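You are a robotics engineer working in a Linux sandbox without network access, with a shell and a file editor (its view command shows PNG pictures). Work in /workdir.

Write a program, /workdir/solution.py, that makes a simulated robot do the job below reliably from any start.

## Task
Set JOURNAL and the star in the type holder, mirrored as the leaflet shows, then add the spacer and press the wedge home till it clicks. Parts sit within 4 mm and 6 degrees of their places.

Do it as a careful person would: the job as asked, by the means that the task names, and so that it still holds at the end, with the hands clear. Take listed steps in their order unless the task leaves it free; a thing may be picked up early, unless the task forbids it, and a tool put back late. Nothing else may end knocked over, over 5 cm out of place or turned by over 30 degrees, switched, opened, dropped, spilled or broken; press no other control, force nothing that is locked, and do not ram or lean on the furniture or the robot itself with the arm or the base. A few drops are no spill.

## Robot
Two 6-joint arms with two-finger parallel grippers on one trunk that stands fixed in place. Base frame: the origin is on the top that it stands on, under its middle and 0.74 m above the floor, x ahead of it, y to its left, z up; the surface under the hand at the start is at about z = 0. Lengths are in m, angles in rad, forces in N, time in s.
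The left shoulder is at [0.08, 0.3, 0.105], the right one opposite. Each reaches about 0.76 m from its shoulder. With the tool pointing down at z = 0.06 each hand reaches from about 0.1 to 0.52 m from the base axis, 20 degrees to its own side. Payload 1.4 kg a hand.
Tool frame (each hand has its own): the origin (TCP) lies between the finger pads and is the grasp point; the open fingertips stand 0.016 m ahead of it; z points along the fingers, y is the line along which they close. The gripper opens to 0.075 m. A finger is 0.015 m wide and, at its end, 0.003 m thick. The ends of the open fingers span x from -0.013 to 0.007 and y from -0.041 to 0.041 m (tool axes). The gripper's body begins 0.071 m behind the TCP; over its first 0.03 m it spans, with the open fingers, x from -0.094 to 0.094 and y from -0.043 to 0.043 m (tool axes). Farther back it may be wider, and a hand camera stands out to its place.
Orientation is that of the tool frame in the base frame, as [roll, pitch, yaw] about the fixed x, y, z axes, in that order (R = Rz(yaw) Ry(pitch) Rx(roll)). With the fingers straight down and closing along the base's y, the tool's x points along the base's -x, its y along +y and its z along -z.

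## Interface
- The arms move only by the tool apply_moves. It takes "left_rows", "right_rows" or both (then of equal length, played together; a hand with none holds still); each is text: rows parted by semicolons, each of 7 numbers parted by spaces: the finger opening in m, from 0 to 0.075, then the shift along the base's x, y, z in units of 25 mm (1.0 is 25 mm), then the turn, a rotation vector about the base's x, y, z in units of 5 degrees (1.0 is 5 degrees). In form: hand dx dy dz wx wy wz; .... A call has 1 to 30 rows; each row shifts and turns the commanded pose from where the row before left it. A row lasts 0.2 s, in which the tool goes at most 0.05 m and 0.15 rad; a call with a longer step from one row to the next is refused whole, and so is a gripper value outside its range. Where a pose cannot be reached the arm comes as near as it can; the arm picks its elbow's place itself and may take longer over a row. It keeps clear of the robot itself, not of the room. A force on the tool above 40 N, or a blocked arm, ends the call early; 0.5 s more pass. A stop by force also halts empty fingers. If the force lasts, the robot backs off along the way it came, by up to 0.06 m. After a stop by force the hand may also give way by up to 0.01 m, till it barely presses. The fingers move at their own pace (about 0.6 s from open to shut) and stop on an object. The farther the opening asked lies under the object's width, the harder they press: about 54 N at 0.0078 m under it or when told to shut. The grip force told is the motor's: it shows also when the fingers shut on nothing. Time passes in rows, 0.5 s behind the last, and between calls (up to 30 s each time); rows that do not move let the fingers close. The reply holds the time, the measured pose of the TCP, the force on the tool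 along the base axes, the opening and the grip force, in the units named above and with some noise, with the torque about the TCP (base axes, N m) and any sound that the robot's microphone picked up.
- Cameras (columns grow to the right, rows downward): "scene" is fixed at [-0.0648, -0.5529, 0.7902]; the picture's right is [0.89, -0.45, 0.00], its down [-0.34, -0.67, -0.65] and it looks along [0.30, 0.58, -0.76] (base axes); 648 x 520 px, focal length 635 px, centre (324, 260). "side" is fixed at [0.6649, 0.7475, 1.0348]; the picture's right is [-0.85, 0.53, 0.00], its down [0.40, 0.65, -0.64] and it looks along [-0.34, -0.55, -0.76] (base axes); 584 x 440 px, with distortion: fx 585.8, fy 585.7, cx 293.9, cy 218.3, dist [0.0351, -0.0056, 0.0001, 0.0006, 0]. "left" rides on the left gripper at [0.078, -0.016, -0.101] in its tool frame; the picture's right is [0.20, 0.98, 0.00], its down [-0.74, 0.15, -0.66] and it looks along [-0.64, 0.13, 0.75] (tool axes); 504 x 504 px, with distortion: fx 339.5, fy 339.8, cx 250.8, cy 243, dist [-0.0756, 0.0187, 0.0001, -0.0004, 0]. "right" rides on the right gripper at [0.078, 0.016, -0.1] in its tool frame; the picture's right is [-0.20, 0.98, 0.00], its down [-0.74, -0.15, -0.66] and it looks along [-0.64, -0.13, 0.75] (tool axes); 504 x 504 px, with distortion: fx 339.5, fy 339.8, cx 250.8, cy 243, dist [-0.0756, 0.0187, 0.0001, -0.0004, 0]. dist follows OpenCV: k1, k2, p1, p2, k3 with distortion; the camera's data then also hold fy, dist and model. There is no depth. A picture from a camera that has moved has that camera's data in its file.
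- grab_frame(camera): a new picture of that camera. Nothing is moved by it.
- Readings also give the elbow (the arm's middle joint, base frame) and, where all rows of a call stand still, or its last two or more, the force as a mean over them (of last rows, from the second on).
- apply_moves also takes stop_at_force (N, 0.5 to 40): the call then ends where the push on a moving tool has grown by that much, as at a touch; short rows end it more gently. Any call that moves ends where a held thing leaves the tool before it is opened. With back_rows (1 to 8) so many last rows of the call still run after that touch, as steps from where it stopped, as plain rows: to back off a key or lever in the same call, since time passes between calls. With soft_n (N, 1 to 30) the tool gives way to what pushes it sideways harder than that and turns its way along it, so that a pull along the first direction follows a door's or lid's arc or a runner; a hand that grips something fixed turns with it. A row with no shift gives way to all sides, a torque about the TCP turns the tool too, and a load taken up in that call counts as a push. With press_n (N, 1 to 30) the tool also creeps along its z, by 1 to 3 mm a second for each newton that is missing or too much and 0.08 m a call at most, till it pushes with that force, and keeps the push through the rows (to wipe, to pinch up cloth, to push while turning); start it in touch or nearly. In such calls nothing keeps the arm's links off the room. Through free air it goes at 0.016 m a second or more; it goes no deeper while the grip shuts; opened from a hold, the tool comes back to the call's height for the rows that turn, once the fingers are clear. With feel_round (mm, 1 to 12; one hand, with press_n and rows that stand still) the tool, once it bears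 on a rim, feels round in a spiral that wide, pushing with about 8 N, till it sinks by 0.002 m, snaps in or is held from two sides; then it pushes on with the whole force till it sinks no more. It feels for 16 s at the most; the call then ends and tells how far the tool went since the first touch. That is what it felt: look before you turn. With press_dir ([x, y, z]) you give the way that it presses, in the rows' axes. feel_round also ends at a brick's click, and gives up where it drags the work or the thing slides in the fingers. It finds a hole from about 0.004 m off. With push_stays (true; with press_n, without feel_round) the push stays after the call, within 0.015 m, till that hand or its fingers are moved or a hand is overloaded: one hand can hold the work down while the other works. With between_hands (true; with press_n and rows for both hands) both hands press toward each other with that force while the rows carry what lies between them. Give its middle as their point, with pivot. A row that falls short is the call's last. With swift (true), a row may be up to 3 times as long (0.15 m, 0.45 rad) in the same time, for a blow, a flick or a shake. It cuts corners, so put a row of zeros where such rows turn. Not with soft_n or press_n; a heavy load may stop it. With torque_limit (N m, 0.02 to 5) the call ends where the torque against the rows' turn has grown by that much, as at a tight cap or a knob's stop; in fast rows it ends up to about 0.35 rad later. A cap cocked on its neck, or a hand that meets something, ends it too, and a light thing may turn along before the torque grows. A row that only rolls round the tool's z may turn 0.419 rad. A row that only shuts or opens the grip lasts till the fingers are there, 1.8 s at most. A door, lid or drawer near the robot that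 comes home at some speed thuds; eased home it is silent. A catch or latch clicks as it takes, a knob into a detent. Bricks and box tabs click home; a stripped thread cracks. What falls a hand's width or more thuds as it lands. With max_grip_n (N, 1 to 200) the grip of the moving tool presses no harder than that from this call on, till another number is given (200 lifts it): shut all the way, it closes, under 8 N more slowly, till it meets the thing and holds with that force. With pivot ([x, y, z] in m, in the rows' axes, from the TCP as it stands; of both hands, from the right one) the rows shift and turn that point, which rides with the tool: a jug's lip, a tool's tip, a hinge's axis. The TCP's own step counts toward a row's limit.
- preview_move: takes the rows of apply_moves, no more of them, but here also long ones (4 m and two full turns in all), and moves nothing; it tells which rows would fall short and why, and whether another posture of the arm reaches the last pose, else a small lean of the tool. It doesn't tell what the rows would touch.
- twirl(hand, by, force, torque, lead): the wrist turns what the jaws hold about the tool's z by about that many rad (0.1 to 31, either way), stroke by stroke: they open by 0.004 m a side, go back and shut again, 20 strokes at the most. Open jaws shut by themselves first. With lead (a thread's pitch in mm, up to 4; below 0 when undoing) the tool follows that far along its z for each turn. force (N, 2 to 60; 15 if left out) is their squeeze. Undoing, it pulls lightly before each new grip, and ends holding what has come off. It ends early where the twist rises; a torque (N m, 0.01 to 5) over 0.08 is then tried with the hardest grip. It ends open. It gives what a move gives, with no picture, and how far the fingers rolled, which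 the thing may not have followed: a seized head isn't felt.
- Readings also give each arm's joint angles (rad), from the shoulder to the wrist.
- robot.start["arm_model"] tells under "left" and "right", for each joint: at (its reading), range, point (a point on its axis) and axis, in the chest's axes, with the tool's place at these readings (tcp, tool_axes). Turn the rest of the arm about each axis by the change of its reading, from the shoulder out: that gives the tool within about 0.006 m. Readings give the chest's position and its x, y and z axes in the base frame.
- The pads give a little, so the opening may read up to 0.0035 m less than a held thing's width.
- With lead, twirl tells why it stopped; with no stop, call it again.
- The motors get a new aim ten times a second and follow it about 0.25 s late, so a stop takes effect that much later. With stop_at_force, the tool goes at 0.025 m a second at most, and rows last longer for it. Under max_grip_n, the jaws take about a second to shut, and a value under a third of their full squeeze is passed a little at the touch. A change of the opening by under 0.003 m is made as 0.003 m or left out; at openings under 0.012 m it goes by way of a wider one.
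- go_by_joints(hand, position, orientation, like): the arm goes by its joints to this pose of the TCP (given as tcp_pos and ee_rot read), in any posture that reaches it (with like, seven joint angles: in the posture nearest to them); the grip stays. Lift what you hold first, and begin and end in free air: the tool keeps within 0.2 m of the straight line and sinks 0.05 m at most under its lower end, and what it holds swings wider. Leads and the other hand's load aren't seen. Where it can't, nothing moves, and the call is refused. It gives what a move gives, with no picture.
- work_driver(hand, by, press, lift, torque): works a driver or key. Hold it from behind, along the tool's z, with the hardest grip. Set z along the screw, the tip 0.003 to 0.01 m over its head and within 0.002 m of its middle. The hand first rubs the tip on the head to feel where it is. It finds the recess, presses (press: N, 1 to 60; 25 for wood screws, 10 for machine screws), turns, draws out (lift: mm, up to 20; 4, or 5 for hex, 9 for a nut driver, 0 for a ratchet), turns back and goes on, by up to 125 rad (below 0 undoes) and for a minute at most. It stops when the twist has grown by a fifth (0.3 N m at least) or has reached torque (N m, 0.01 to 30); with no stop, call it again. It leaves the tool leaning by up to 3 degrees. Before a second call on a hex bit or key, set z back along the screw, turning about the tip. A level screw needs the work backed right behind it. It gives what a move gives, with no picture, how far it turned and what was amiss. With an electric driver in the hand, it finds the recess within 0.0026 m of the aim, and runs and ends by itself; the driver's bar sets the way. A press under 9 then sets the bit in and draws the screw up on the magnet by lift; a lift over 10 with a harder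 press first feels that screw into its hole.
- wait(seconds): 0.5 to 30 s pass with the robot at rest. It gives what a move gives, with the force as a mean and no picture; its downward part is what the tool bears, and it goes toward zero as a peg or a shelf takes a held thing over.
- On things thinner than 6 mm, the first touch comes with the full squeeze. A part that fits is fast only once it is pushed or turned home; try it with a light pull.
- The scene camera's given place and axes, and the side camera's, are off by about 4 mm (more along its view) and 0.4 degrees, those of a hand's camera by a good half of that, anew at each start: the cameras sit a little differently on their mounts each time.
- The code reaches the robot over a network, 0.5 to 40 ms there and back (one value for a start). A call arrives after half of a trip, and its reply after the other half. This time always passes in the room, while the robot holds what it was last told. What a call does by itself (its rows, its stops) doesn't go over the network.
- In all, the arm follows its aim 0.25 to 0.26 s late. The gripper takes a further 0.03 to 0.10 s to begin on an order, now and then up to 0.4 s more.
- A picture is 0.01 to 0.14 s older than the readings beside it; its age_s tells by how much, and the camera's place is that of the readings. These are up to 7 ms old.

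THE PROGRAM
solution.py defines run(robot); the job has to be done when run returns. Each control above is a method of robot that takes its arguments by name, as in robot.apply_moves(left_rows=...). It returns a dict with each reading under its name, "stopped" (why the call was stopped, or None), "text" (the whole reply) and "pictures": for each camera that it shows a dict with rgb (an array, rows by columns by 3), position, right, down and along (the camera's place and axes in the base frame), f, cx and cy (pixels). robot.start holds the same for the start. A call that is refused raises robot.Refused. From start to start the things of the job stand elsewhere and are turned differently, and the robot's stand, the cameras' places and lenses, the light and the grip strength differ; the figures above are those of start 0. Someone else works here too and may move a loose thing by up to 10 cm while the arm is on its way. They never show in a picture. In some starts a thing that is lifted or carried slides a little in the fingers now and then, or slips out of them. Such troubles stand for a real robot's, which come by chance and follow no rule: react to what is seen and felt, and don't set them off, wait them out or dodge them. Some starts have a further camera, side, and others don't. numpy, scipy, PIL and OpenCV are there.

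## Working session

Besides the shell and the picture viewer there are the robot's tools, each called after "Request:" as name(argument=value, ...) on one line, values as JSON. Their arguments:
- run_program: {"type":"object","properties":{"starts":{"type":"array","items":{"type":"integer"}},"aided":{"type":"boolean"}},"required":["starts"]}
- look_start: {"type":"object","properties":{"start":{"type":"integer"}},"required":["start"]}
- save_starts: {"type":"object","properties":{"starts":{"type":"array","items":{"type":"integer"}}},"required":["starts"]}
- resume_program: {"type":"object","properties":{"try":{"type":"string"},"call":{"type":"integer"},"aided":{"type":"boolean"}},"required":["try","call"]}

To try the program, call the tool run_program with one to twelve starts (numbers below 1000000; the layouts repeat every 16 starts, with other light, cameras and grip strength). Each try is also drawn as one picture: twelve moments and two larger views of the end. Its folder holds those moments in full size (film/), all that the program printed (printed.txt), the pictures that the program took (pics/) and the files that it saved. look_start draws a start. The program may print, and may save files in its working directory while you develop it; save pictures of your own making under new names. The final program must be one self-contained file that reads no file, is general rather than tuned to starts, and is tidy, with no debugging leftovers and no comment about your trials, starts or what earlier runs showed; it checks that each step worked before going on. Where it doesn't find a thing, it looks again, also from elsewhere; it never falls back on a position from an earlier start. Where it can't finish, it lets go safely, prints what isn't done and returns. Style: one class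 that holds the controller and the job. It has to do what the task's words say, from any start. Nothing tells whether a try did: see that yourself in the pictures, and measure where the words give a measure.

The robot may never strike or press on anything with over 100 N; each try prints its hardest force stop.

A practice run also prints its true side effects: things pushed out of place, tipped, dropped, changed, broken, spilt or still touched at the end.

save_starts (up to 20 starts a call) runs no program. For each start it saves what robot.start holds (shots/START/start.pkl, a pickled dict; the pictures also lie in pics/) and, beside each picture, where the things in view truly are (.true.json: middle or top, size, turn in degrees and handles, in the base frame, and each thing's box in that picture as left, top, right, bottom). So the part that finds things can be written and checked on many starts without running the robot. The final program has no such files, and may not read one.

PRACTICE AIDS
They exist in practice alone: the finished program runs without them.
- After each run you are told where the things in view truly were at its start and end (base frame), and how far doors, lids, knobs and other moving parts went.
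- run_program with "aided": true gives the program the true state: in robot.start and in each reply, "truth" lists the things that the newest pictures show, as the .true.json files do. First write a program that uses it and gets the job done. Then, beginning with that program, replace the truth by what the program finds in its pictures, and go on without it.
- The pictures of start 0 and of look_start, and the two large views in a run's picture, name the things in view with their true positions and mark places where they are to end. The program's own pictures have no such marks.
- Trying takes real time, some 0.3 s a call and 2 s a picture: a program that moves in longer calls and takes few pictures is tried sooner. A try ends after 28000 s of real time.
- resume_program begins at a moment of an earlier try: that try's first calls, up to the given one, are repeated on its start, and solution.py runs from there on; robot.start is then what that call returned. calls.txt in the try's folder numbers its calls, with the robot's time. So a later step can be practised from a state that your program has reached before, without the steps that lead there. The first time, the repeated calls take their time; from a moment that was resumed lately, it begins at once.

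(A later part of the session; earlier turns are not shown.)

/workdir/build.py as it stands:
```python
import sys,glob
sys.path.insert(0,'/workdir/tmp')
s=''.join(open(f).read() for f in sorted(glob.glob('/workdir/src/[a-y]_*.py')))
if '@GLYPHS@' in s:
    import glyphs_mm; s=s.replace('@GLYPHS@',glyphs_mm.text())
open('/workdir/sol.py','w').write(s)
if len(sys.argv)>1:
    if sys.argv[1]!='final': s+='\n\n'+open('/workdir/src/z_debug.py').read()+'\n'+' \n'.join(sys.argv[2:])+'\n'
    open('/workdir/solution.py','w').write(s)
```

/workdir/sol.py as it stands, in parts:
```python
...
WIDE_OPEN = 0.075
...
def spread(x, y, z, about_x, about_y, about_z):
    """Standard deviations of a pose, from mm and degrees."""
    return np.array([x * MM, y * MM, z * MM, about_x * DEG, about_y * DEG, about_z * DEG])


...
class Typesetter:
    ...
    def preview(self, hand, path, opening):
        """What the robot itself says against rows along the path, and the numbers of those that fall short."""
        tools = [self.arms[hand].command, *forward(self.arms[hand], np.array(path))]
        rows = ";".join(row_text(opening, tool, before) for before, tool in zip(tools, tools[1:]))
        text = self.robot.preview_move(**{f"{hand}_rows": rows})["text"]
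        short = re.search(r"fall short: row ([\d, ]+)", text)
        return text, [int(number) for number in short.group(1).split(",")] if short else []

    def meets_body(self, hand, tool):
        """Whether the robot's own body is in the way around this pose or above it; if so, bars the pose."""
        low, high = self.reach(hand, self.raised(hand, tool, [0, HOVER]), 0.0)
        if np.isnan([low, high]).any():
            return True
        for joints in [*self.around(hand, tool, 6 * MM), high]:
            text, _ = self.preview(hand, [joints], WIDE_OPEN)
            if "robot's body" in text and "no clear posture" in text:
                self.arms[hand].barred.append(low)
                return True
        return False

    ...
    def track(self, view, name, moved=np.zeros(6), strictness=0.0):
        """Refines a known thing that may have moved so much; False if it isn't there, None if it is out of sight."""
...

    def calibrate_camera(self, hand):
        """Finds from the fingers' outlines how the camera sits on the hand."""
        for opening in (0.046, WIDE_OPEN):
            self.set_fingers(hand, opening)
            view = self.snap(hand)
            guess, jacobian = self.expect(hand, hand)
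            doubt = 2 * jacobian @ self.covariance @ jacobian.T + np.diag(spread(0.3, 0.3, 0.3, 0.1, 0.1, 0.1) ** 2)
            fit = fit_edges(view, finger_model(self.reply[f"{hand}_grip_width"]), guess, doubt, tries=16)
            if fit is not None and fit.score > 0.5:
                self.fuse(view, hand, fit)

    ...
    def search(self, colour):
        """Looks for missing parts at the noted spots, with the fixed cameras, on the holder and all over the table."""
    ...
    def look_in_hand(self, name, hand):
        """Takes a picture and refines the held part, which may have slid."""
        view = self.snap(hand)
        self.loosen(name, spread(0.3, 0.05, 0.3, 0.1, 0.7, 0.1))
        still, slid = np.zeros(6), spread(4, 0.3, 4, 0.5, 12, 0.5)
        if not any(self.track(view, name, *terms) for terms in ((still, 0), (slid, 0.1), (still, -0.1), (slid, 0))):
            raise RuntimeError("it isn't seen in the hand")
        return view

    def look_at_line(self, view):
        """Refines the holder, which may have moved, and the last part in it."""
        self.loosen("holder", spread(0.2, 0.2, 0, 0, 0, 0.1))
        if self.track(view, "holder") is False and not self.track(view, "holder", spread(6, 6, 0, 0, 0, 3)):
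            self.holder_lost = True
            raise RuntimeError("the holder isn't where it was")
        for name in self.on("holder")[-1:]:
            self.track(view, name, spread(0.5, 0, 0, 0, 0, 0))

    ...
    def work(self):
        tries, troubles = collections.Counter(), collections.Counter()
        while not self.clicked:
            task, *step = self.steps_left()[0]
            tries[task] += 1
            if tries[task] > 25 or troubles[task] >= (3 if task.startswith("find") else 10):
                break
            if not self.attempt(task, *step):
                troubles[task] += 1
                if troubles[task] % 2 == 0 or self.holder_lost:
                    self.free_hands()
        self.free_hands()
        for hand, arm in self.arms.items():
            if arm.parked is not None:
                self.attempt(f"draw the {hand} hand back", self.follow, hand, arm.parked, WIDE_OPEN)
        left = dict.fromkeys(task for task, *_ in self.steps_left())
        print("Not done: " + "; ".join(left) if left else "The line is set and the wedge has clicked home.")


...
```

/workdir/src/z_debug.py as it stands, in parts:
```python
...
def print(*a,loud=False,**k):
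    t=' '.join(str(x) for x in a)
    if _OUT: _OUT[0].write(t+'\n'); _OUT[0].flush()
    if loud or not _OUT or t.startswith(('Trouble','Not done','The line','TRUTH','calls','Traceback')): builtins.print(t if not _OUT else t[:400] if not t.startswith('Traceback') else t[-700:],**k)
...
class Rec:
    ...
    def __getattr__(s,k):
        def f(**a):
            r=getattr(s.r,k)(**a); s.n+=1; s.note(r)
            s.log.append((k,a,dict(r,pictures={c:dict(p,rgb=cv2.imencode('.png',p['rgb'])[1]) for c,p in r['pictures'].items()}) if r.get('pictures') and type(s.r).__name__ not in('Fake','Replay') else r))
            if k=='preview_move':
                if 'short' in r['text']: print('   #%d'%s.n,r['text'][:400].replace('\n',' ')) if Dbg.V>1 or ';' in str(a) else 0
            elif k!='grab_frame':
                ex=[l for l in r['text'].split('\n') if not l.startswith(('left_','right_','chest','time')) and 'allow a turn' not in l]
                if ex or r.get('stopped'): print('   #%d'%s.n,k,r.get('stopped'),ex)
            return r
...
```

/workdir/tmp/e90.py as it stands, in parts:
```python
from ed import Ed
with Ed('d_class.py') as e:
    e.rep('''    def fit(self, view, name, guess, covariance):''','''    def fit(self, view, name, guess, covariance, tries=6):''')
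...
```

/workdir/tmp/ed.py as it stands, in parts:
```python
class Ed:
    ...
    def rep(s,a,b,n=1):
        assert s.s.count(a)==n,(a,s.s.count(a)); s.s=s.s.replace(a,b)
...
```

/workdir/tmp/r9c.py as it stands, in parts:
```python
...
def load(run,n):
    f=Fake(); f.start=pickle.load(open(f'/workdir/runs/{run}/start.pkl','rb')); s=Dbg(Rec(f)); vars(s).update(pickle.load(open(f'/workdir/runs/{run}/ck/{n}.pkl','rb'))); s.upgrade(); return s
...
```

```bash
cd /workdir && python3 - <<'EOF'
import pickle
st,log,_=pickle.load(open('runs/032_start27/log.pkl','rb'))
for i in range(250,264):
    k,a,r=log[i]; print(i+1,k,r['text'][:330].replace('\n',' '))
print(log[262][1]['right_rows'].split(';')[-6:])
EOF
python3 tmp/v.py 032_start20 950 952 1289 s=504 c=3
```

```text
251 preview_move right hand would fall short: row 1 (row 1: the arm would meet the robot's body; short by 0.04 m and 0.035 rad; no clear posture reaches the last pose from here)
252 preview_move right hand would fall short: row 1 (row 1: the arm would meet the robot's body; short by 0.042 m and 0.122 rad; no clear posture reaches the last pose from here)
253 preview_move right hand would fall short: row 1 (row 1: joint 6 at its end (1 is at the shoulder); short by 0.061 m and 2.583 rad; no clear posture reaches the last pose from here)
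254 preview_move right hand would fall short: row 1 (row 1: joint 6 at its end (1 is at the shoulder); short by 0.061 m and 2.583 rad; no clear posture reaches the last pose from here)
255 preview_move right hand would fall short: row 1 (row 1: joint 6 at its end (1 is at the shoulder); short by 0.06 m and 2.601 rad; no clear posture reaches the last pose from here)
256 preview_move right hand would fall short: row 1 (row 1: joint 6 at its end (1 is at the shoulder); short by 0.06 m and 2.583 rad; no clear posture reaches the last pose from here)
257 preview_move right hand would fall short: row 1 (row 1: joint 6 at its end (1 is at the shoulder); short by 0.021 m and 2.583 rad; another posture of the arm reaches the last pose)
258 preview_move every row is in reach
259 preview_move every row is in reach
260 preview_move every row is in reach
261 preview_move every row is in reach
262 preview_move every row is in reach
263 preview_move right hand would fall short: row 27 (row 27: the arm would meet the robot's body; short by 0.041 m and 0.0 rad; no clear posture reaches the last pose from here)
264 preview_move right hand would fall short: row 1 (row 1: joint 6 at its end (1 is at the shoulder); short by 0.063 m and 2.583 rad; no clear posture reaches the last pose from here)
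['0.07500 -0.02407 -0.04274 -0.24979 0.22169 0.02980 -1.56362', '0.07500 -0.04744 -0.04325 -0.24979 0.22141 0.05769 -1.56185', '0.07500 0.08957 -0.01128 -2.00053 -0.00640 0.00936 0.00036', '0.07500 -0.11004 0.12244 0.00249 0.00637 -0.01270 -0.00049', '0.07500 -0.11128 -0.11864 0.00379 0.00384 -0.00950 -0.00037', '0.07500 0.11009 -0.12225 -0.00248 -0.00611 0.01267 0.00049']
```

View /workdir/tmp/m.png

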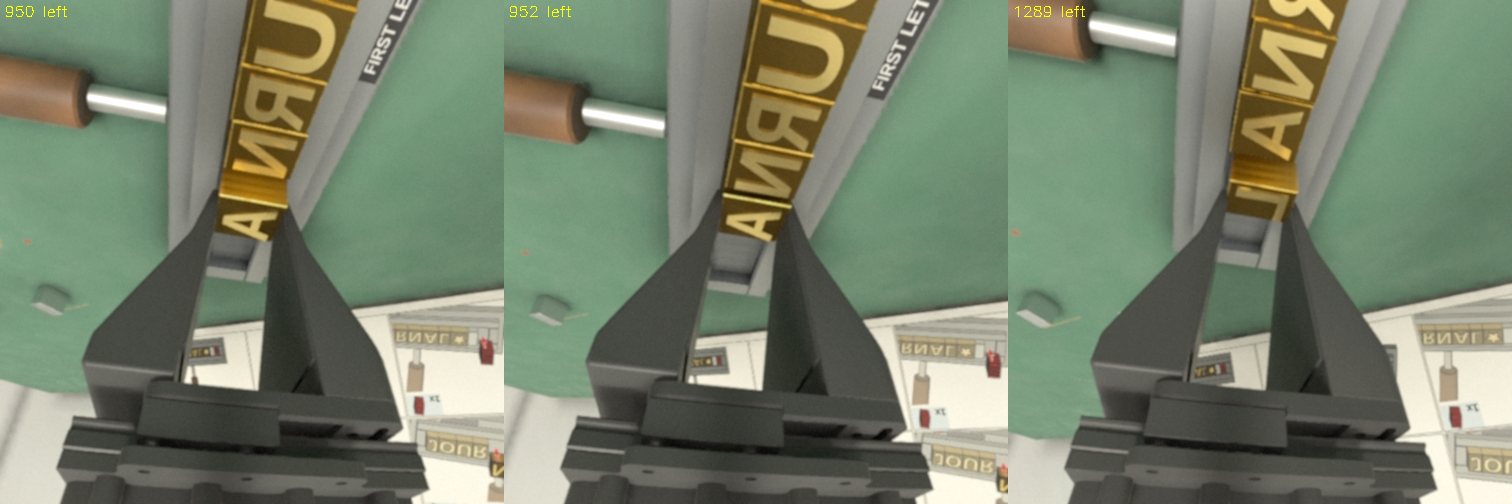

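```bash
cd /workdir && cat > tmp/t86.py <<'EOF'
import pickle,glob,re,collections
C=collections.Counter()
for d in sorted(glob.glob('/workdir/runs/03*_start*')):
    st,log,_=pickle.load(open(d+'/log.pkl','rb')); v=open(d+'/v.txt').read()
    for m in re.finditer(r'#(\d+) t\d+ plan (\w+) (left|right) (\w+) .* (\d+)\n((?:.*\n)*?)#(\d+) t\d+ -- end',v):
        n=int(m.group(1)); k=min(int(m.group(5)),10)
        T=[log[i][2]['text'] for i in range(n-k,n)]
        flag=[re.search(r'row 1: ([^;(]*)',t).group(1) for t in T if 'no clear posture' in t and 'body' not in t]
        tr=re.search(r'Trouble.*',m.group(6)); bad=bool(tr and ('free way' in tr.group(0) or 'stopped' in tr.group(0)))
        C[bool(flag),bad]+=1
        if flag or bad: print(d[-11:],n,m.group(2),len(flag),set(flag),tr and tr.group(0)[8:70])
print(C)
EOF
python3 tmp/t86.py
```

```text
/030_start0 452 N 5 {'the arm would meet the other arm'} None
/030_start0 801 A 10 {'the arm would meet the other arm'} None
/030_start0 1077 star 5 {'the arm would meet the other arm'} None
/030_start0 1107 star 10 {'joint 4, 6 at its end ', 'joint 4 at its end ', 'the arm would meet the other arm'} None
030_start15 217 U 5 {'the arm would meet the other arm'} None
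030_start15 263 R 10 {'the arm would meet the other arm'} None
030_start15 311 N 5 {'the arm would meet the other arm'} None
030_start15 570 star 2 {'joint 4 at its end ', 'the arm would meet the other arm'} None
030_start17 172 U 5 {'the arm would meet the other arm'} None
030_start17 220 R 5 {'the arm would meet the other arm'} None
030_start17 299 N 10 {'the arm would meet the other arm'} None
030_start17 715 spacer 1 {'joint 6 at its end '} None
030_start18 589 U 5 {'the arm would meet the other arm'} (set U): it isn't where it was
030_start18 878 R 1 {'joint 4 at its end '} None
030_start18 1679 wedge 5 {'joint 6 at its end '} None
/030_start4 756 R 5 {'the arm would meet the other arm'} None
/030_start4 798 N 5 {'the arm would meet the other arm'} None
/030_start4 1013 spacer 5 {'the arm would meet the other arm'} None
031_start21 776 J 7 {'the arm would meet the other arm'} (set J): it isn't where it was
031_start21 1074 J 5 {'joint 6 at its end '} None
031_start24 210 U 5 {'the arm would meet the other arm'} None
031_start24 245 U 9 {'the arm would meet the other arm'} (set U): it slipped out
031_start24 1046 N 10 {'joint 4, 6 at its end ', 'joint 4 at its end ', 'the arm would meet the other arm'} None
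031_start24 1124 A 5 {'the arm would meet the other arm'} None
031_start24 1156 A 10 {'the arm would meet the other arm'} None
031_start24 1322 L 5 {'joint 6 at its end '} None
031_start24 1441 spacer 5 {'the arm would meet the other arm'} (set spacer): it doesn't go into the channel
031_start24 1574 wedge 5 {'the arm would meet the other arm'} None
031_start25 456 O 5 {'joint 4 at its end '} None
031_start26 348 J 10 {'the arm would meet the other arm'} None
031_start26 1250 wedge 5 {'the arm would meet the other arm'} None
031_start27 732 N 5 {'joint 4 at its end '} (set N): it isn't where it was
031_start28 342 U 5 {'the arm would meet the other arm'} None
031_start28 1294 N 5 {'the arm would meet the other arm'} None
031_start29 875 R 5 {'joint 4, 6 at its end ', 'joint 4 at its end '} None
031_start29 1708 wedge 5 {'the arm would meet the other arm'} None
032_start20 844 R 5 {'the arm would meet the other arm'} None
032_start20 887 N 5 {'the arm would meet the other arm'} None
032_start20 1005 A 2 {'the arm would meet the other arm'} (set A): the holder isn't where it was
032_start20 1084 A 5 {'the arm would meet the other arm'} (set A): the holder isn't where it was
032_start20 1199 L 5 {'the arm would meet the other arm'} (set L): the left arm finds no free way
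032_start20 1387 star 5 {'the arm would meet the other arm'} None
032_start20 1441 spacer 5 {'the arm would meet the other arm'} None
032_start21 266 U 5 {'the arm would meet the other arm'} None
032_start21 725 star 5 {'joint 4 at its end '} (set star): it slipped out
032_start21 2163 wedge 5 {'joint 4 at its end '} (set wedge): it slipped out
032_start21 2389 wedge 5 {'joint 4 at its end '} None
032_start21 2421 wedge 5 {'the arm would meet the other arm'} None
032_start27 262 O 4 {'joint 6 at its end '} (set O): the right arm finds no free way
032_start27 273 O 4 {'joint 6 at its end '} (set O): the right arm finds no free way
032_start27 287 O 4 {'joint 6 at its end '} (set O): the right arm finds no free way
032_start27 300 O 4 {'joint 6 at its end '} (set O): the right arm finds no free way
032_start27 315 O 4 {'joint 6 at its end '} (set O): the right arm finds no free way
032_start27 1492 N 5 {'joint 4 at its end '} None
032_start28 209 U 5 {'the arm would meet the other arm'} None
032_start28 1891 wedge 1 {'joint 4 at its end '} None
032_start30 3516 wedge 6 {'joint 4 at its end '} None
032_start30 3548 wedge 5 {'the arm would meet the other arm'} None
Counter({(False, False): 262, (True, False): 52, (True, True): 6})
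```

```bash
cd /workdir && for f in runs/02[3-9]_*/v.txt runs/03*/v.txt; do echo "$(echo $f | cut -d/ -f2): $(grep -E "track holder False" $f | sed -E 's/ t[0-9]+ +track holder False//; s/, [0-9]+\)/)/' | tr '\n' ' ' | cut -c1-260)"; done | grep -v ': $'
```

```text
023_start11: #376 (0.54, 0.45) 
025_start6: #56 (0.29, 0.4) #92 (0.51, 0.94) 
030_start0: #97 (0.24, 0.8) #103 (0.17, 0.59) #106 (0.23, 1.0) #109 (0.3, 0.7) #112 (0.32, 0.97) #115 (0.3, 1.0) #121 (0.24, 0.64) #124 (0.37, 0.44) #127 (0.27, 1.0) #130 (0.39, 0.75) #137 (0.34, 0.64) #140 (0.34, 0.61) #143 (0.32, 0.44) #146 (0.25, 0.73) #152 (0.35, 0.9)
031_start27: #74 (0.5, 0.96) #951 (0.3, 0.8) 
032_start20: #952 (0.54, 0.63) #952 (0.55, 0.63) #1032 (0.54, 0.6) #1032 (0.55, 0.6) #1105 (0.55, 0.6) #1105 (0.55, 0.6) #1289 (0.54, 0.53) #1289 (0.54, 0.53) 
```

```bash
cd /workdir && cat > tmp/e91.py <<'EOF'
from ed import Ed
with Ed('d_class.py') as e:
    e.rep('''    def calibrate_camera(self, hand):''','''    def keep_track(self, view, name, moved):
        """Tracks a thing that seldom moves: a faint match in its old place beats a barely better one elsewhere."""
        trials = ((0, 0), (1, 0.1), (0, -0.1), (1, 0))
        return any(self.track(view, name, share * moved, strictness) is not False for share, strictness in trials)

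    def calibrate_camera(self, hand):''')
    e.rep('''        still, slid = np.zeros(6), spread(4, 0.3, 4, 0.5, 12, 0.5)
        if not any(self.track(view, name, *terms) for terms in ((still, 0), (slid, 0.1), (still, -0.1), (slid, 0))):
''','''        if not self.keep_track(view, name, spread(4, 0.3, 4, 0.5, 12, 0.5)):
''')
    e.rep('''        if self.track(view, "holder") is False and not self.track(view, "holder", spread(6, 6, 0, 0, 0, 3)):
''','''        if not self.keep_track(view, "holder", spread(6, 6, 0, 0, 0, 3)):
''')
    e.rep('''            text, _ = self.preview(hand, [joints], WIDE_OPEN)
            if "robot's body" in text and "no clear posture" in text:''','''            text, short = self.preview(hand, np.linspace(self.arms[hand].aim, joints, 6)[1:], WIDE_OPEN)
            if 5 in short and "robot's body" in text and "no clear posture" in text:''')
    e.rep('''            if tries[task] > 25 or troubles[task] >= (3 if task.startswith("find") else 10):''','''            if tries[task] > 40 or troubles[task] >= (3 if task.startswith("find") else 16):''')
EOF
cd tmp && python3 e91.py && cd .. && sed -i "s/if Dbg.V>1 or ';' in str(a) else 0/if Dbg.V>1 or str(a).count(';')>4 else 0/" src/z_debug.py && python3 build.py dbg "Dbg.V=1" "Dbg.RESUME=('032_start27',250)" "Dbg.work=lambda s:[s.attempt('x',s.move,'O') for _ in range(2)]" && awk 'length>120' sol.py; ls runs/032_start27/ck | head -20
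```

```text
0.pkl
1132.pkl
1175.pkl
1218.pkl
1264.pkl
1475.pkl
1525.pkl
1569.pkl
1614.pkl
1651.pkl
1693.pkl
1742.pkl
1744.pkl
1746.pkl
184.pkl
225.pkl
247.pkl
250.pkl
263.pkl
274.pkl
```

Request:
resume_program(try="032_start27", call=250, aided=true)

```text
start 27: the program ran to its end; ended at 266 s after 908 calls; force stops 0; side effects: none; picture: runs/033_start27/film.png
truly, at the start (base frame, m): type holder middle [0.37, -0.348, 0.012], turned -86.0 degrees; brass letter middle [0.448, -0.643, 0.012], turned 46.0 degrees; brass letter middle [0.062, -0.461, 0.012], turned -167.0 degrees; brass letter middle [0.347, -0.008, 0.012], turned 129.0 degrees; brass letter middle [0.091, -0.561, 0.012], turned -148.0 degrees; brass letter middle [0.372, 0.119, 0.012], turned -35.0 degrees; brass letter middle [0.425, -0.112, 0.012], turned 6.0 degrees; brass letter middle [0.15, -0.165, 0.012], turned -135.0 degrees; brass star middle [0.147, -0.106, 0.012], turned -92.0 degrees; silver spacer middle [0.234, -0.136, 0.01], turned 176.0 degrees; red wedge middle [0.254, -0.544, 0.008], turned -46.0 degrees; leaflet middle [0.641, -0.339, 0.133], turned -102.0 degrees
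truly, at the end (base frame, m): type holder middle [0.37, -0.348, 0.012], turned -86.0 degrees; brass letter middle [0.317, -0.44, 0.026], turned -86.0 degrees; brass letter middle [0.316, -0.421, 0.026], turned 94.0 degrees; brass letter middle [0.347, -0.008, 0.012], turned 129.0 degrees; brass letter middle [0.091, -0.561, 0.012], turned -148.0 degrees; brass letter middle [0.372, 0.119, 0.012], turned -35.0 degrees; brass letter middle [0.425, -0.112, 0.012], turned 6.0 degrees; brass letter middle [0.15, -0.165, 0.012], turned -135.0 degrees; brass star middle [0.147, -0.106, 0.012], turned -92.0 degrees; silver spacer middle [0.234, -0.136, 0.01], turned 176.0 degrees; red wedge middle [0.254, -0.544, 0.008], turned -46.0 degrees; leaflet middle [0.641, -0.339, 0.133], turned -102.0 degrees
TRUTH J [-2, 0, 0] y0 t0 | O [-2, 0, 0] y-180 t0 | U [-390, 60, -14] y-145 t0 | R [164, -234, -14] y-62 t0 | N [-475, 94, -14] y51 t0 | A [-218, 130, -14] y92 t0 | L [-164, -148, -14] y-49 t0 | star [-202, -147, -14] y-6 t0 | spacer [-147, -62, -14] y-98 t0 | wedge [277, -70, -21] y40 t90
calls 1158 real 153 sim 266 MB 205
```

```bash
cd /workdir && cut -c1-200 runs/033_start27/v.txt | grep -v held | head -30; python3 build.py dbg "Dbg.V=1"; tail -3 solution.py
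```

```text
#1098 t178 plan O right table lean -15 -> -15  tip [ 0.  -0.3 -1. ] camside 0.1 [ 0.18 -0.61] 104.4s 848
#1116 t236 -- end x from 250
#1126 t236 plan O right holder lean 7 -> 8  tip [4.3 0.  2. ] camside -1.0  2.8s 10
#1142 t253   track J None None
#1148 t258   track J False (0.54, 1.0)
#1157 t266 SET O [ 0.4  0.  -0.   0.   0.   0. ]
#1157 t266 -- end x from 1116
TRUTH J [-2, 0, 0] y0 t0 | O [-2, 0, 0] y-180 t0 | U [-390, 60, -14] y-145 t0 | R [164, -234, -14] y-62 t0 | N [-475, 94, -14] y51 t0 | A [-218, 130, -14] y92 t0 | L [-164, -148, -14] y-49 t0 | star [
calls 1158 real 153 sim 266 MB 205
    pickle.dump((dict(rec.start),[(k,a,dict(r)) for k,a,r in rec.log],Dbg.stats),open('log.pkl','wb'))

Dbg.V=1
```

Request:
run_program(starts=[31,32,33,34,35,36,37,38,39,40,41,42], aided=true)

```text
start 31: the program ran to its end; ended at 683 s after 1184 calls; force stops 0; side effects: none; picture: runs/034_start31/film.png
truly, at the start (base frame, m): type holder middle [0.372, -0.107, 0.012], turned -93.0 degrees; brass letter middle [0.195, -0.514, 0.012], turned 140.0 degrees; brass letter middle [0.272, -0.365, 0.012], turned -43.0 degrees; brass letter middle [0.379, 0.22, 0.012], turned -64.0 degrees; brass letter middle [0.235, 0.007, 0.012], turned -120.0 degrees; brass letter middle [0.326, 0.225, 0.012], turned 108.0 degrees; brass letter middle [0.273, 0.214, 0.012], turned 44.0 degrees; brass letter middle [0.344, 0.082, 0.012], turned -64.0 degrees; brass star middle [0.103, 0.02, 0.012], turned 71.0 degrees; silver spacer middle [0.281, -0.28, 0.01], turned -72.0 degrees; red wedge middle [0.122, -0.142, 0.008], turned -179.0 degrees; leaflet middle [0.639, 0.036, 0.133], turned -91.0 degrees
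truly, at the end (base frame, m): type holder middle [0.372, -0.107, 0.012], turned -93.0 degrees; brass letter middle [0.309, -0.193, 0.026], turned -93.0 degrees; brass letter middle [0.31, -0.175, 0.026], turned 87.0 degrees; brass letter middle [0.311, -0.153, 0.026], turned -93.0 degrees; brass letter middle [0.312, -0.134, 0.026], turned -93.0 degrees; brass letter middle [0.313, -0.114, 0.026], turned -93.0 degrees; brass letter middle [0.314, -0.092, 0.026], turned -93.0 degrees; brass letter middle [0.314, -0.072, 0.026], turned -93.0 degrees; brass star middle [0.315, -0.051, 0.026], turned -93.0 degrees; silver spacer middle [0.317, -0.032, 0.024], turned 87.0 degrees; red wedge middle [0.317, -0.016, 0.029], turned -93.0 degrees
Trouble (set N): it slipped out
The line is set and the wedge has clicked home.
TRUTH J [0, 1, 0] y0 t0 | O [1, 1, 0] y-180 t0 | U [0, 0, 0] y0 t0 | R [1, 0, 0] y0 t0 | N [1, 0, 0] y0 t0 | A [2, 0, 0] y0 t0 | L [2, -1, 0] y0 t0 | star [2, -1, 0] y0 t0 | spacer [2, 0, 1] y-180 t0 | wedge [1, -1, 0] y0 t0
calls 1184 real 879 sim 683 MB 339

start 32: the program ran to its end; ended at 529 s after 944 calls; force stops 0; side effects: none; picture: runs/034_start32/film.png
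truly, at the start (base frame, m): type holder middle [0.257, 0.054, 0.012], turned -92.0 degrees; brass letter middle [0.274, -0.348, 0.012], turned 154.0 degrees; brass letter middle [0.395, -0.204, 0.012], turned -131.0 degrees; brass letter middle [0.097, 0.151, 0.012], turned -86.0 degrees; brass letter middle [0.27, -0.106, 0.012], turned -58.0 degrees; brass letter middle [0.231, 0.29, 0.012], turned -155.0 degrees; brass letter middle [0.414, 0.325, 0.012], turned 175.0 degrees; brass letter middle [0.396, 0.077, 0.012], turned -102.0 degrees; brass star middle [0.207, 0.226, 0.012], turned 34.0 degrees; silver spacer middle [0.121, -0.18, 0.01], turned -124.0 degrees; red wedge middle [0.291, -0.281, 0.008], turned -13.0 degrees; leaflet middle [0.604, 0.085, 0.133], turned -84.0 degrees
truly, at the end (base frame, m): type holder middle [0.257, 0.054, 0.012], turned -92.0 degrees; brass letter middle [0.195, -0.033, 0.026], turned -92.0 degrees; brass letter middle [0.196, -0.015, 0.026], turned -92.0 degrees; brass letter middle [0.196, 0.007, 0.026], turned -92.0 degrees; brass letter middle [0.197, 0.026, 0.026], turned -92.0 degrees; brass letter middle [0.199, 0.046, 0.026], turned 88.0 degrees; brass letter middle [0.199, 0.069, 0.026], turned -92.0 degrees; brass letter middle [0.2, 0.089, 0.026], turned -92.0 degrees; brass star middle [0.201, 0.11, 0.026], turned -92.0 degrees; silver spacer middle [0.202, 0.129, 0.024], turned -93.0 degrees; red wedge middle [0.202, 0.144, 0.029], turned 88.0 degrees
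The line is set and the wedge has clicked home.
TRUTH J [-1, 0, 0] y0 t0 | O [0, 0, 0] y0 t0 | U [0, 0, 0] y0 t0 | R [1, 0, 0] y0 t0 | N [1, 1, 0] y-180 t0 | A [1, 1, 0] y0 t0 | L [1, 1, 0] y0 t0 | star [1, 1, 0] y0 t0 | spacer [1, 1, 1] y-1 t0 | wedge [1, 1, 0] y-180 t0
calls 944 real 722 sim 530 MB 317

start 33: the program ran to its end; ended at 540 s after 869 calls; force stops 0; side effects: none; picture: runs/034_start33/film.png
truly, at the start (base frame, m): type holder middle [0.389, -0.043, 0.012], turned -92.0 degrees; brass letter middle [0.176, -0.139, 0.012], turned 116.0 degrees; brass letter middle [0.257, -0.126, 0.012], turned -172.0 degrees; brass letter middle [0.413, 0.213, 0.012], turned -14.0 degrees; brass letter middle [0.35, -0.279, 0.012], turned -106.0 degrees; brass letter middle [0.245, 0.062, 0.012], turned -13.0 degrees; brass letter middle [0.121, 0.001, 0.012], turned 30.0 degrees; brass letter middle [0.184, 0.15, 0.012], turned -111.0 degrees; brass star middle [0.263, 0.308, 0.012], turned -86.0 degrees; silver spacer middle [0.095, -0.442, 0.01], turned 100.0 degrees; red wedge middle [0.213, -0.473, 0.008], turned -118.0 degrees; leaflet middle [0.639, -0.005, 0.133], turned -91.0 degrees
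truly, at the end (base frame, m): type holder middle [0.389, -0.043, 0.012], turned -92.0 degrees; brass letter middle [0.328, -0.131, 0.026], turned -92.0 degrees; brass letter middle [0.328, -0.112, 0.026], turned -92.0 degrees; brass letter middle [0.329, -0.091, 0.026], turned -92.0 degrees; brass letter middle [0.329, -0.071, 0.026], turned -92.0 degrees; brass letter middle [0.33, -0.051, 0.026], turned -92.0 degrees; brass letter middle [0.331, -0.029, 0.026], turned -92.0 degrees; brass letter middle [0.331, -0.009, 0.026], turned -92.0 degrees; brass star middle [0.332, 0.012, 0.026], turned -92.0 degrees; silver spacer middle [0.333, 0.031, 0.024], turned -92.0 degrees; red wedge middle [0.333, 0.047, 0.029], turned -92.0 degrees
The line is set and the wedge has clicked home.
TRUTH J [0, 1, 0] y0 t0 | O [0, 0, 0] y0 t0 | U [1, 1, 0] y0 t0 | R [1, 0, 0] y0 t0 | N [1, 0, 0] y0 t0 | A [2, 1, 0] y0 t0 | L [2, 0, 0] y0 t0 | star [2, 0, 0] y0 t0 | spacer [2, 0, 1] y0 t0 | wedge [1, 0, 0] y0 t0
calls 869 real 718 sim 540 MB 350

start 34: the program ran to its end; ended at 572 s after 1011 calls; force stops 0; side effects: none; picture: runs/034_start34/film.png
truly, at the start (base frame, m): type holder middle [0.324, 0.1, 0.012], turned -90.0 degrees; brass letter middle [0.14, 0.081, 0.012], turned -71.0 degrees; brass letter middle [0.109, -0.17, 0.012], turned 155.0 degrees; brass letter middle [0.318, 0.277, 0.012], turned 4.0 degrees; brass letter middle [0.23, -0.186, 0.012], turned 79.0 degrees; brass letter middle [0.135, 0.319, 0.012], turned 138.0 degrees; brass letter middle [0.232, 0.398, 0.012], turned -100.0 degrees; brass letter middle [0.204, 0.329, 0.012], turned -4.0 degrees; brass star middle [0.156, 0.443, 0.012], turned 17.0 degrees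; silver spacer middle [0.19, -0.041, 0.01], turned 48.0 degrees; red wedge middle [0.453, -0.07, 0.008], turned -45.0 degrees
truly, at the end (base frame, m): type holder middle [0.324, 0.1, 0.012], turned -90.0 degrees; brass letter middle [0.265, 0.011, 0.026], turned -90.0 degrees; brass letter middle [0.265, 0.03, 0.026], turned 90.0 degrees; brass letter middle [0.265, 0.051, 0.026], turned -90.0 degrees; brass letter middle [0.265, 0.07, 0.026], turned -90.0 degrees; brass letter middle [0.265, 0.09, 0.026], turned 90.0 degrees; brass letter middle [0.265, 0.113, 0.026], turned -90.0 degrees; brass letter middle [0.265, 0.133, 0.026], turned -90.0 degrees; brass star middle [0.265, 0.154, 0.026], turned -90.0 degrees; silver spacer middle [0.265, 0.173, 0.024], turned 90.0 degrees; red wedge middle [0.265, 0.188, 0.029], turned 90.0 degrees
The line is set and the wedge has clicked home.
TRUTH J [-1, 0, 0] y0 t0 | O [-1, 0, 0] y-180 t0 | U [0, 0, 0] y0 t0 | R [1, 0, 0] y0 t0 | N [1, 0, 0] y-180 t0 | A [1, 0, 0] y0 t0 | L [1, 0, 0] y0 t0 | star [1, 0, 0] y0 t0 | spacer [1, 0, 1] y-180 t0 | wedge [1, 0, 0] y-180 t0
calls 1011 real 777 sim 572 MB 322

start 35: the program ran to its end; ended at 584 s after 1122 calls; force stops 0; side effects: none; picture: runs/034_start35/film.png
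truly, at the start (base frame, m): type holder middle [0.37, -0.317, 0.012], turned 157.0 degrees; brass letter middle [0.174, -0.287, 0.012], turned 119.0 degrees; brass letter middle [0.23, -0.654, 0.012], turned 85.0 degrees; brass letter middle [0.105, 0.135, 0.012], turned -111.0 degrees; brass letter middle [0.302, -0.589, 0.012], turned -75.0 degrees; brass letter middle [0.181, -0.11, 0.012], turned -129.0 degrees; brass letter middle [0.463, -0.135, 0.012], turned -178.0 degrees; brass letter middle [0.326, -0.127, 0.012], turned -117.0 degrees; brass star middle [0.324, 0.14, 0.012], turned -111.0 degrees; silver spacer middle [0.41, -0.669, 0.01], turned 63.0 degrees; red wedge middle [0.155, -0.651, 0.008], turned 75.0 degrees; leaflet middle [0.632, -0.411, 0.133], turned -91.0 degrees
truly, at the end (base frame, m): type holder middle [0.37, -0.317, 0.012], turned 157.0 degrees; brass letter middle [0.311, -0.228, 0.026], turned 157.0 degrees; brass letter middle [0.328, -0.235, 0.026], turned 157.0 degrees; brass letter middle [0.348, -0.243, 0.026], turned 157.0 degrees; brass letter middle [0.365, -0.251, 0.026], turned 157.0 degrees; brass letter middle [0.384, -0.259, 0.026], turned 157.0 degrees; brass letter middle [0.404, -0.268, 0.026], turned 157.0 degrees; brass letter middle [0.423, -0.276, 0.026], turned 157.0 degrees; brass star middle [0.442, -0.284, 0.026], turned 157.0 degrees; silver spacer middle [0.46, -0.292, 0.024], turned 157.0 degrees; red wedge middle [0.474, -0.298, 0.029], turned 158.0 degrees
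Trouble (set wedge): it isn't where it was
The line is set and the wedge has clicked home.
TRUTH J [-1, 0, 0] y0 t0 | O [0, 0, 0] y0 t0 | U [0, -1, 0] y0 t0 | R [1, 0, 0] y0 t0 | N [1, 0, 0] y0 t0 | A [1, 1, 0] y0 t0 | L [1, 1, 0] y0 t0 | star [1, 0, 0] y0 t0 | spacer [1, 1, 1] y0 t0 | wedge [1, 1, 0] y1 t0
calls 1122 real 818 sim 584 MB 343

start 36: the program ran to its end; ended at 609 s after 1338 calls; force stops 0; side effects: none; picture: runs/034_start36/film.png
truly, at the start (base frame, m): type holder middle [0.233, -0.086, 0.012], turned 147.0 degrees; brass letter middle [0.355, -0.344, 0.012], turned 107.0 degrees; brass letter middle [0.513, -0.312, 0.012], turned 3.0 degrees; brass letter middle [0.157, 0.342, 0.012], turned -153.0 degrees; brass letter middle [0.21, -0.323, 0.012], turned 163.0 degrees; brass letter middle [0.216, 0.204, 0.012], turned -89.0 degrees; brass letter middle [0.423, 0.095, 0.012], turned 128.0 degrees; brass letter middle [0.279, 0.238, 0.012], turned 105.0 degrees; brass star middle [0.464, 0.196, 0.012], turned 59.0 degrees; silver spacer middle [0.373, -0.281, 0.01], turned -89.0 degrees; red wedge middle [0.368, -0.398, 0.008], turned -179.0 degrees; leaflet middle [0.569, -0.059, 0.133], turned -87.0 degrees
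truly, at the end (base frame, m): type holder middle [0.233, -0.086, 0.012], turned 147.0 degrees; brass letter middle [0.189, 0.012, 0.026], turned 147.0 degrees; brass letter middle [0.205, 0.001, 0.026], turned 147.0 degrees; brass letter middle [0.239, -0.021, 0.026], turned 147.0 degrees; brass letter middle [0.256, -0.031, 0.026], turned -33.0 degrees; brass letter middle [0.275, -0.044, 0.026], turned 147.0 degrees; brass letter middle [0.292, -0.054, 0.026], turned 147.0 degrees; brass star middle [0.31, -0.065, 0.026], turned 148.0 degrees; silver spacer middle [0.326, -0.075, 0.024], turned 148.0 degrees; red wedge middle [0.339, -0.084, 0.029], turned 148.0 degrees
The line is set and the wedge has clicked home.
TRUTH J [1, 1, 0] y0 t0 | O [0, 1, 0] y0 t0 | U [1, 1, 0] y0 t0 | R [1, 1, 0] y0 t0 | N [2, 0, 0] y-180 t0 | A [1, 1, 0] y0 t0 | L [2, 0, 0] y0 t0 | star [2, -1, 0] y1 t0 | spacer [2, -1, 1] y1 t0 | wedge [1, 0, 0] y1 t0
calls 1338 real 863 sim 609 MB 339

start 37: the program ran to its end; ended at 580 s after 1183 calls; force stops 0; side effects: none; picture: runs/034_start37/film.png
truly, at the start (base frame, m): type holder middle [0.408, 0.044, 0.012], turned 8.0 degrees; brass letter middle [0.197, -0.197, 0.012], turned 75.0 degrees; brass letter middle [0.262, -0.371, 0.012], turned -12.0 degrees; brass letter middle [0.175, 0.092, 0.012], turned -162.0 degrees; brass letter middle [0.274, -0.158, 0.012], turned -153.0 degrees; brass letter middle [0.244, 0.275, 0.012], turned -126.0 degrees; brass letter middle [0.192, 0.011, 0.012], turned -89.0 degrees; brass letter middle [0.274, 0.218, 0.012], turned 49.0 degrees; brass star middle [0.113, 0.153, 0.012], turned -102.0 degrees; silver spacer middle [0.383, -0.287, 0.01], turned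 100.0 degrees; red wedge middle [0.252, -0.255, 0.008], turned 174.0 degrees; leaflet middle [0.688, -0.083, 0.133], turned -95.0 degrees
truly, at the end (base frame, m): type holder middle [0.408, 0.044, 0.012], turned 8.0 degrees; brass letter middle [0.504, -0.002, 0.026], turned 8.0 degrees; brass letter middle [0.486, -0.005, 0.026], turned 8.0 degrees; brass letter middle [0.465, -0.007, 0.026], turned 8.0 degrees; brass letter middle [0.445, -0.01, 0.026], turned 8.0 degrees; brass letter middle [0.425, -0.013, 0.026], turned -172.0 degrees; brass letter middle [0.403, -0.017, 0.026], turned 8.0 degrees; brass letter middle [0.383, -0.019, 0.026], turned 8.0 degrees; brass star middle [0.362, -0.022, 0.026], turned 8.0 degrees; silver spacer middle [0.343, -0.025, 0.024], turned -172.0 degrees; red wedge middle [0.328, -0.027, 0.029], turned -172.0 degrees
The line is set and the wedge has clicked home.
TRUTH J [-1, 0, 0] y0 t0 | O [0, 0, 0] y0 t0 | U [0, 1, 0] y0 t0 | R [0, 0, 0] y0 t0 | N [0, 0, 0] y-180 t0 | A [0, -1, 0] y0 t0 | L [0, 0, 0] y0 t0 | star [0, 0, 0] y0 t0 | spacer [0, 0, 1] y-180 t0 | wedge [0, 0, 0] y-180 t0
calls 1183 real 778 sim 580 MB 345

start 38: the program ran to its end; ended at 650 s after 959 calls; force stops 0; side effects: none; picture: runs/034_start38/film.png
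truly, at the start (base frame, m): type holder middle [0.219, -0.1, 0.012], turned 178.0 degrees; brass letter middle [0.234, -0.449, 0.012], turned -149.0 degrees; brass letter middle [0.331, -0.347, 0.012], turned -20.0 degrees; brass letter middle [0.324, 0.04, 0.012], turned 93.0 degrees; brass letter middle [0.348, -0.42, 0.012], turned 44.0 degrees; brass letter middle [0.292, 0.172, 0.012], turned 72.0 degrees; brass letter middle [0.118, 0.129, 0.012], turned 63.0 degrees; brass letter middle [0.324, 0.234, 0.012], turned 89.0 degrees; brass star middle [0.195, 0.068, 0.012], turned 106.0 degrees; silver spacer middle [0.48, -0.434, 0.01], turned -39.0 degrees; red wedge middle [0.316, -0.25, 0.008], turned -37.0 degrees; leaflet middle [0.64, -0.097, 0.133], turned -80.0 degrees
truly, at the end (base frame, m): type holder middle [0.219, -0.1, 0.012], turned 178.0 degrees; brass letter middle [0.132, -0.039, 0.026], turned 178.0 degrees; brass letter middle [0.151, -0.039, 0.026], turned -2.0 degrees; brass letter middle [0.172, -0.04, 0.026], turned 178.0 degrees; brass letter middle [0.191, -0.041, 0.026], turned 178.0 degrees; brass letter middle [0.211, -0.042, 0.026], turned -2.0 degrees; brass letter middle [0.234, -0.043, 0.026], turned 178.0 degrees; brass letter middle [0.254, -0.043, 0.026], turned 178.0 degrees; brass star middle [0.275, -0.044, 0.026], turned 178.0 degrees; silver spacer middle [0.294, -0.044, 0.024], turned -2.0 degrees; red wedge middle [0.31, -0.045, 0.029], turned -1.0 degrees
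Trouble (set O): it isn't where it was
Trouble (set N): it slipped out
The line is set and the wedge has clicked home.
TRUTH J [-1, 1, 0] y0 t0 | O [-1, 0, 0] y-180 t0 | U [0, 1, 0] y0 t0 | R [1, 1, 0] y0 t0 | N [1, 1, 0] y-180 t0 | A [1, 2, 0] y0 t0 | L [1, 1, 0] y0 t0 | star [1, 1, 0] y0 t0 | spacer [1, 0, 1] y-180 t0 | wedge [0, 1, 0] y-179 t0
calls 959 real 839 sim 650 MB 334

start 39: the program ran to its end; ended at 498 s after 1361 calls; force stops 0; side effects: none; picture: runs/034_start39/film.png
truly, at the start (base frame, m): type holder middle [0.352, -0.288, 0.012], turned -173.0 degrees; brass letter middle [0.213, -0.46, 0.012], turned 121.0 degrees; brass letter middle [0.411, -0.556, 0.012], turned -76.0 degrees; brass letter middle [0.372, -0.135, 0.012], turned 152.0 degrees; brass letter middle [0.294, -0.555, 0.012], turned 88.0 degrees; brass letter middle [0.148, -0.301, 0.012], turned -150.0 degrees; brass letter middle [0.276, 0.165, 0.012], turned -77.0 degrees; brass letter middle [0.275, -0.128, 0.012], turned 179.0 degrees; brass star middle [0.007, -0.159, 0.012], turned -30.0 degrees; silver spacer middle [0.35, -0.532, 0.01], turned -167.0 degrees; red wedge middle [0.109, -0.523, 0.008], turned 35.0 degrees
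truly, at the end (base frame, m): type holder middle [0.352, -0.288, 0.012], turned -173.0 degrees; brass letter middle [0.256, -0.24, 0.026], turned -173.0 degrees; brass letter middle [0.275, -0.238, 0.026], turned 7.0 degrees; brass letter middle [0.296, -0.235, 0.026], turned -173.0 degrees; brass letter middle [0.315, -0.233, 0.026], turned -173.0 degrees; brass letter middle [0.335, -0.231, 0.026], turned 7.0 degrees; brass letter middle [0.358, -0.228, 0.026], turned -173.0 degrees; brass letter middle [0.378, -0.226, 0.026], turned -173.0 degrees; brass star middle [0.398, -0.223, 0.026], turned -173.0 degrees; silver spacer middle [0.417, -0.221, 0.024], turned -173.0 degrees; red wedge middle [0.433, -0.22, 0.029], turned -173.0 degrees
The line is set and the wedge has clicked home.
TRUTH J [0, 0, 0] y0 t0 | O [0, 0, 0] y-180 t0 | U [0, 0, 0] y0 t0 | R [1, 0, 0] y0 t0 | N [1, 0, 0] y-180 t0 | A [0, 0, 0] y0 t0 | L [1, 1, 0] y0 t0 | star [1, 0, 0] y0 t0 | spacer [1, 0, 1] y0 t0 | wedge [0, 1, 0] y0 t0
calls 1361 real 735 sim 498 MB 333

start 40: the program ran to its end; ended at 596 s after 752 calls; force stops 0; side effects: none; picture: runs/034_start40/film.png
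truly, at the start (base frame, m): type holder middle [0.217, 0.064, 0.012], turned -99.0 degrees; brass letter middle [0.164, -0.151, 0.012], turned 117.0 degrees; brass letter middle [0.347, -0.296, 0.012], turned 111.0 degrees; brass letter middle [0.209, 0.31, 0.012], turned 130.0 degrees; brass letter middle [0.397, -0.313, 0.012], turned 59.0 degrees; brass letter middle [0.212, 0.454, 0.012], turned -164.0 degrees; brass letter middle [0.327, 0.45, 0.012], turned 138.0 degrees; brass letter middle [0.139, 0.249, 0.012], turned 59.0 degrees; brass star middle [0.226, 0.222, 0.012], turned -92.0 degrees; silver spacer middle [0.256, -0.121, 0.01], turned -151.0 degrees; red wedge middle [0.378, -0.13, 0.008], turned -61.0 degrees; leaflet middle [0.613, 0.055, 0.133], turned -83.0 degrees
truly, at the end (base frame, m): type holder middle [0.217, 0.064, 0.012], turned -99.0 degrees; brass letter middle [0.145, -0.016, 0.026], turned -99.0 degrees; brass letter middle [0.148, 0.003, 0.026], turned 81.0 degrees; brass letter middle [0.152, 0.024, 0.026], turned -99.0 degrees; brass letter middle [0.155, 0.043, 0.026], turned -99.0 degrees; brass letter middle [0.158, 0.063, 0.026], turned 81.0 degrees; brass letter middle [0.161, 0.085, 0.026], turned -99.0 degrees; brass letter middle [0.164, 0.105, 0.026], turned -99.0 degrees; brass star middle [0.167, 0.126, 0.026], turned -98.0 degrees; silver spacer middle [0.17, 0.146, 0.024], turned -99.0 degrees; red wedge middle [0.173, 0.16, 0.029], turned 81.0 degrees
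Trouble (set L): the left hand came down on something
The line is set and the wedge has clicked home.
TRUTH J [1, 0, 0] y0 t0 | O [0, 0, 0] y-180 t0 | U [1, 1, 0] y0 t0 | R [1, 1, 0] y0 t0 | N [1, 1, 0] y-180 t0 | A [2, 0, 0] y0 t0 | L [2, 0, 0] y0 t0 | star [1, 0, 0] y1 t0 | spacer [1, 0, 1] y0 t0 | wedge [1, 1, 0] y-180 t0
calls 752 real 728 sim 596 MB 313

start 41: the program ran to its end; ended at 728 s after 1126 calls; force stops 0; side effects: none; picture: runs/034_start41/film.png
truly, at the start (base frame, m): type holder middle [0.282, 0.148, 0.012], turned -145.0 degrees; brass letter middle [-0.08, 0.038, 0.012], turned 60.0 degrees; brass letter middle [0.143, -0.192, 0.012], turned 100.0 degrees; brass letter middle [0.304, 0.505, 0.012], turned -67.0 degrees; brass letter middle [0.124, -0.028, 0.012], turned -120.0 degrees; brass letter middle [0.412, 0.521, 0.012], turned -147.0 degrees; brass letter middle [0.445, 0.34, 0.012], turned 13.0 degrees; brass letter middle [0.576, 0.297, 0.012], turned -35.0 degrees; brass star middle [0.488, 0.232, 0.012], turned 54.0 degrees; silver spacer middle [0.023, -0.15, 0.01], turned -70.0 degrees; red wedge middle [0.193, -0.091, 0.008], turned -137.0 degrees; leaflet middle [0.57, 0.043, 0.133], turned -128.0 degrees
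truly, at the end (base frame, m): type holder middle [0.282, 0.148, 0.012], turned -145.0 degrees; brass letter middle [0.174, 0.144, 0.026], turned -145.0 degrees; brass letter middle [0.19, 0.155, 0.026], turned 35.0 degrees; brass letter middle [0.207, 0.167, 0.026], turned -145.0 degrees; brass letter middle [0.223, 0.178, 0.026], turned -145.0 degrees; brass letter middle [0.239, 0.19, 0.026], turned -145.0 degrees; brass letter middle [0.258, 0.203, 0.026], turned -145.0 degrees; brass letter middle [0.274, 0.214, 0.026], turned -145.0 degrees; brass star middle [0.291, 0.226, 0.026], turned -145.0 degrees; silver spacer middle [0.307, 0.237, 0.024], turned 35.0 degrees; red wedge middle [0.32, 0.247, 0.029], turned 35.0 degrees
Trouble (set J): the left arm finds no free way
The line is set and the wedge has clicked home.
TRUTH J [1, 0, 0] y0 t0 | O [1, 0, 0] y-180 t0 | U [1, 0, 0] y0 t0 | R [2, 1, 0] y0 t0 | N [2, 0, 0] y0 t0 | A [2, 0, 0] y0 t0 | L [3, 0, 0] y0 t0 | star [3, 0, 0] y0 t0 | spacer [3, 0, 1] y-180 t0 | wedge [1, 0, 0] y-180 t0
calls 1126 real 928 sim 728 MB 420

start 42: the program ran to its end; ended at 865 s after 1804 calls; force stops 0; side effects: none; picture: runs/034_start42/film.png
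truly, at the start (base frame, m): type holder middle [0.454, 0.157, 0.012], turned -151.0 degrees; brass letter middle [0.094, 0.072, 0.012], turned -155.0 degrees; brass letter middle [0.193, 0.017, 0.012], turned 152.0 degrees; brass letter middle [0.75, 0.347, 0.012], turned 54.0 degrees; brass letter middle [0.276, 0.218, 0.012], turned -82.0 degrees; brass letter middle [0.555, 0.312, 0.012], turned -162.0 degrees; brass letter middle [0.646, 0.231, 0.012], turned -94.0 degrees; brass letter middle [0.341, 0.424, 0.012], turned -115.0 degrees; brass star middle [0.454, 0.526, 0.012], turned -179.0 degrees; silver spacer middle [0.225, -0.102, 0.01], turned -137.0 degrees; red wedge middle [0.119, 0.141, 0.008], turned 125.0 degrees; leaflet middle [0.565, -0.111, 0.133], turned -133.0 degrees
truly, at the end (base frame, m): type holder middle [0.454, 0.157, 0.012], turned -151.0 degrees; brass letter middle [0.347, 0.166, 0.026], turned -151.0 degrees; brass letter middle [0.364, 0.174, 0.026], turned -151.0 degrees; brass letter middle [0.382, 0.185, 0.026], turned -151.0 degrees; brass letter middle [0.399, 0.194, 0.026], turned -151.0 degrees; brass letter middle [0.417, 0.203, 0.026], turned -151.0 degrees; brass letter middle [0.436, 0.214, 0.026], turned -151.0 degrees; brass letter middle [0.454, 0.223, 0.026], turned -152.0 degrees; brass star middle [0.473, 0.234, 0.026], turned -152.0 degrees; silver spacer middle [0.489, 0.243, 0.024], turned 28.0 degrees; red wedge middle [0.503, 0.25, 0.029], turned 28.0 degrees
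Trouble (set J): it slipped out
Trouble (set J): it doesn't go into the channel
Trouble (set U): it slipped out
Trouble (set U): the left arm can't reach the pose
Trouble (set U): it isn't where it was
Trouble (set U): it isn't where it was
Trouble (set U): the left arm can't reach the pose
Trouble (set U): it isn't where it was
Trouble (set U): the left arm can't reach the pose
Trouble (set U): it isn't where it was
Trouble (set U): it slipped out
The line is set and the wedge has clicked home.
TRUTH J [0, -1, 0] y0 t0 | O [0, 0, 0] y0 t0 | U [0, 0, 0] y0 t0 | R [1, 0, 0] y0 t0 | N [1, 1, 0] y0 t0 | A [2, 0, 0] y0 t0 | L [2, 1, 0] y-1 t0 | star [1, 1, 0] y-1 t0 | spacer [2, 1, 1] y179 t0 | wedge [1, 1, 0] y179 t0
calls 1804 real 1100 sim 865 MB 368
```

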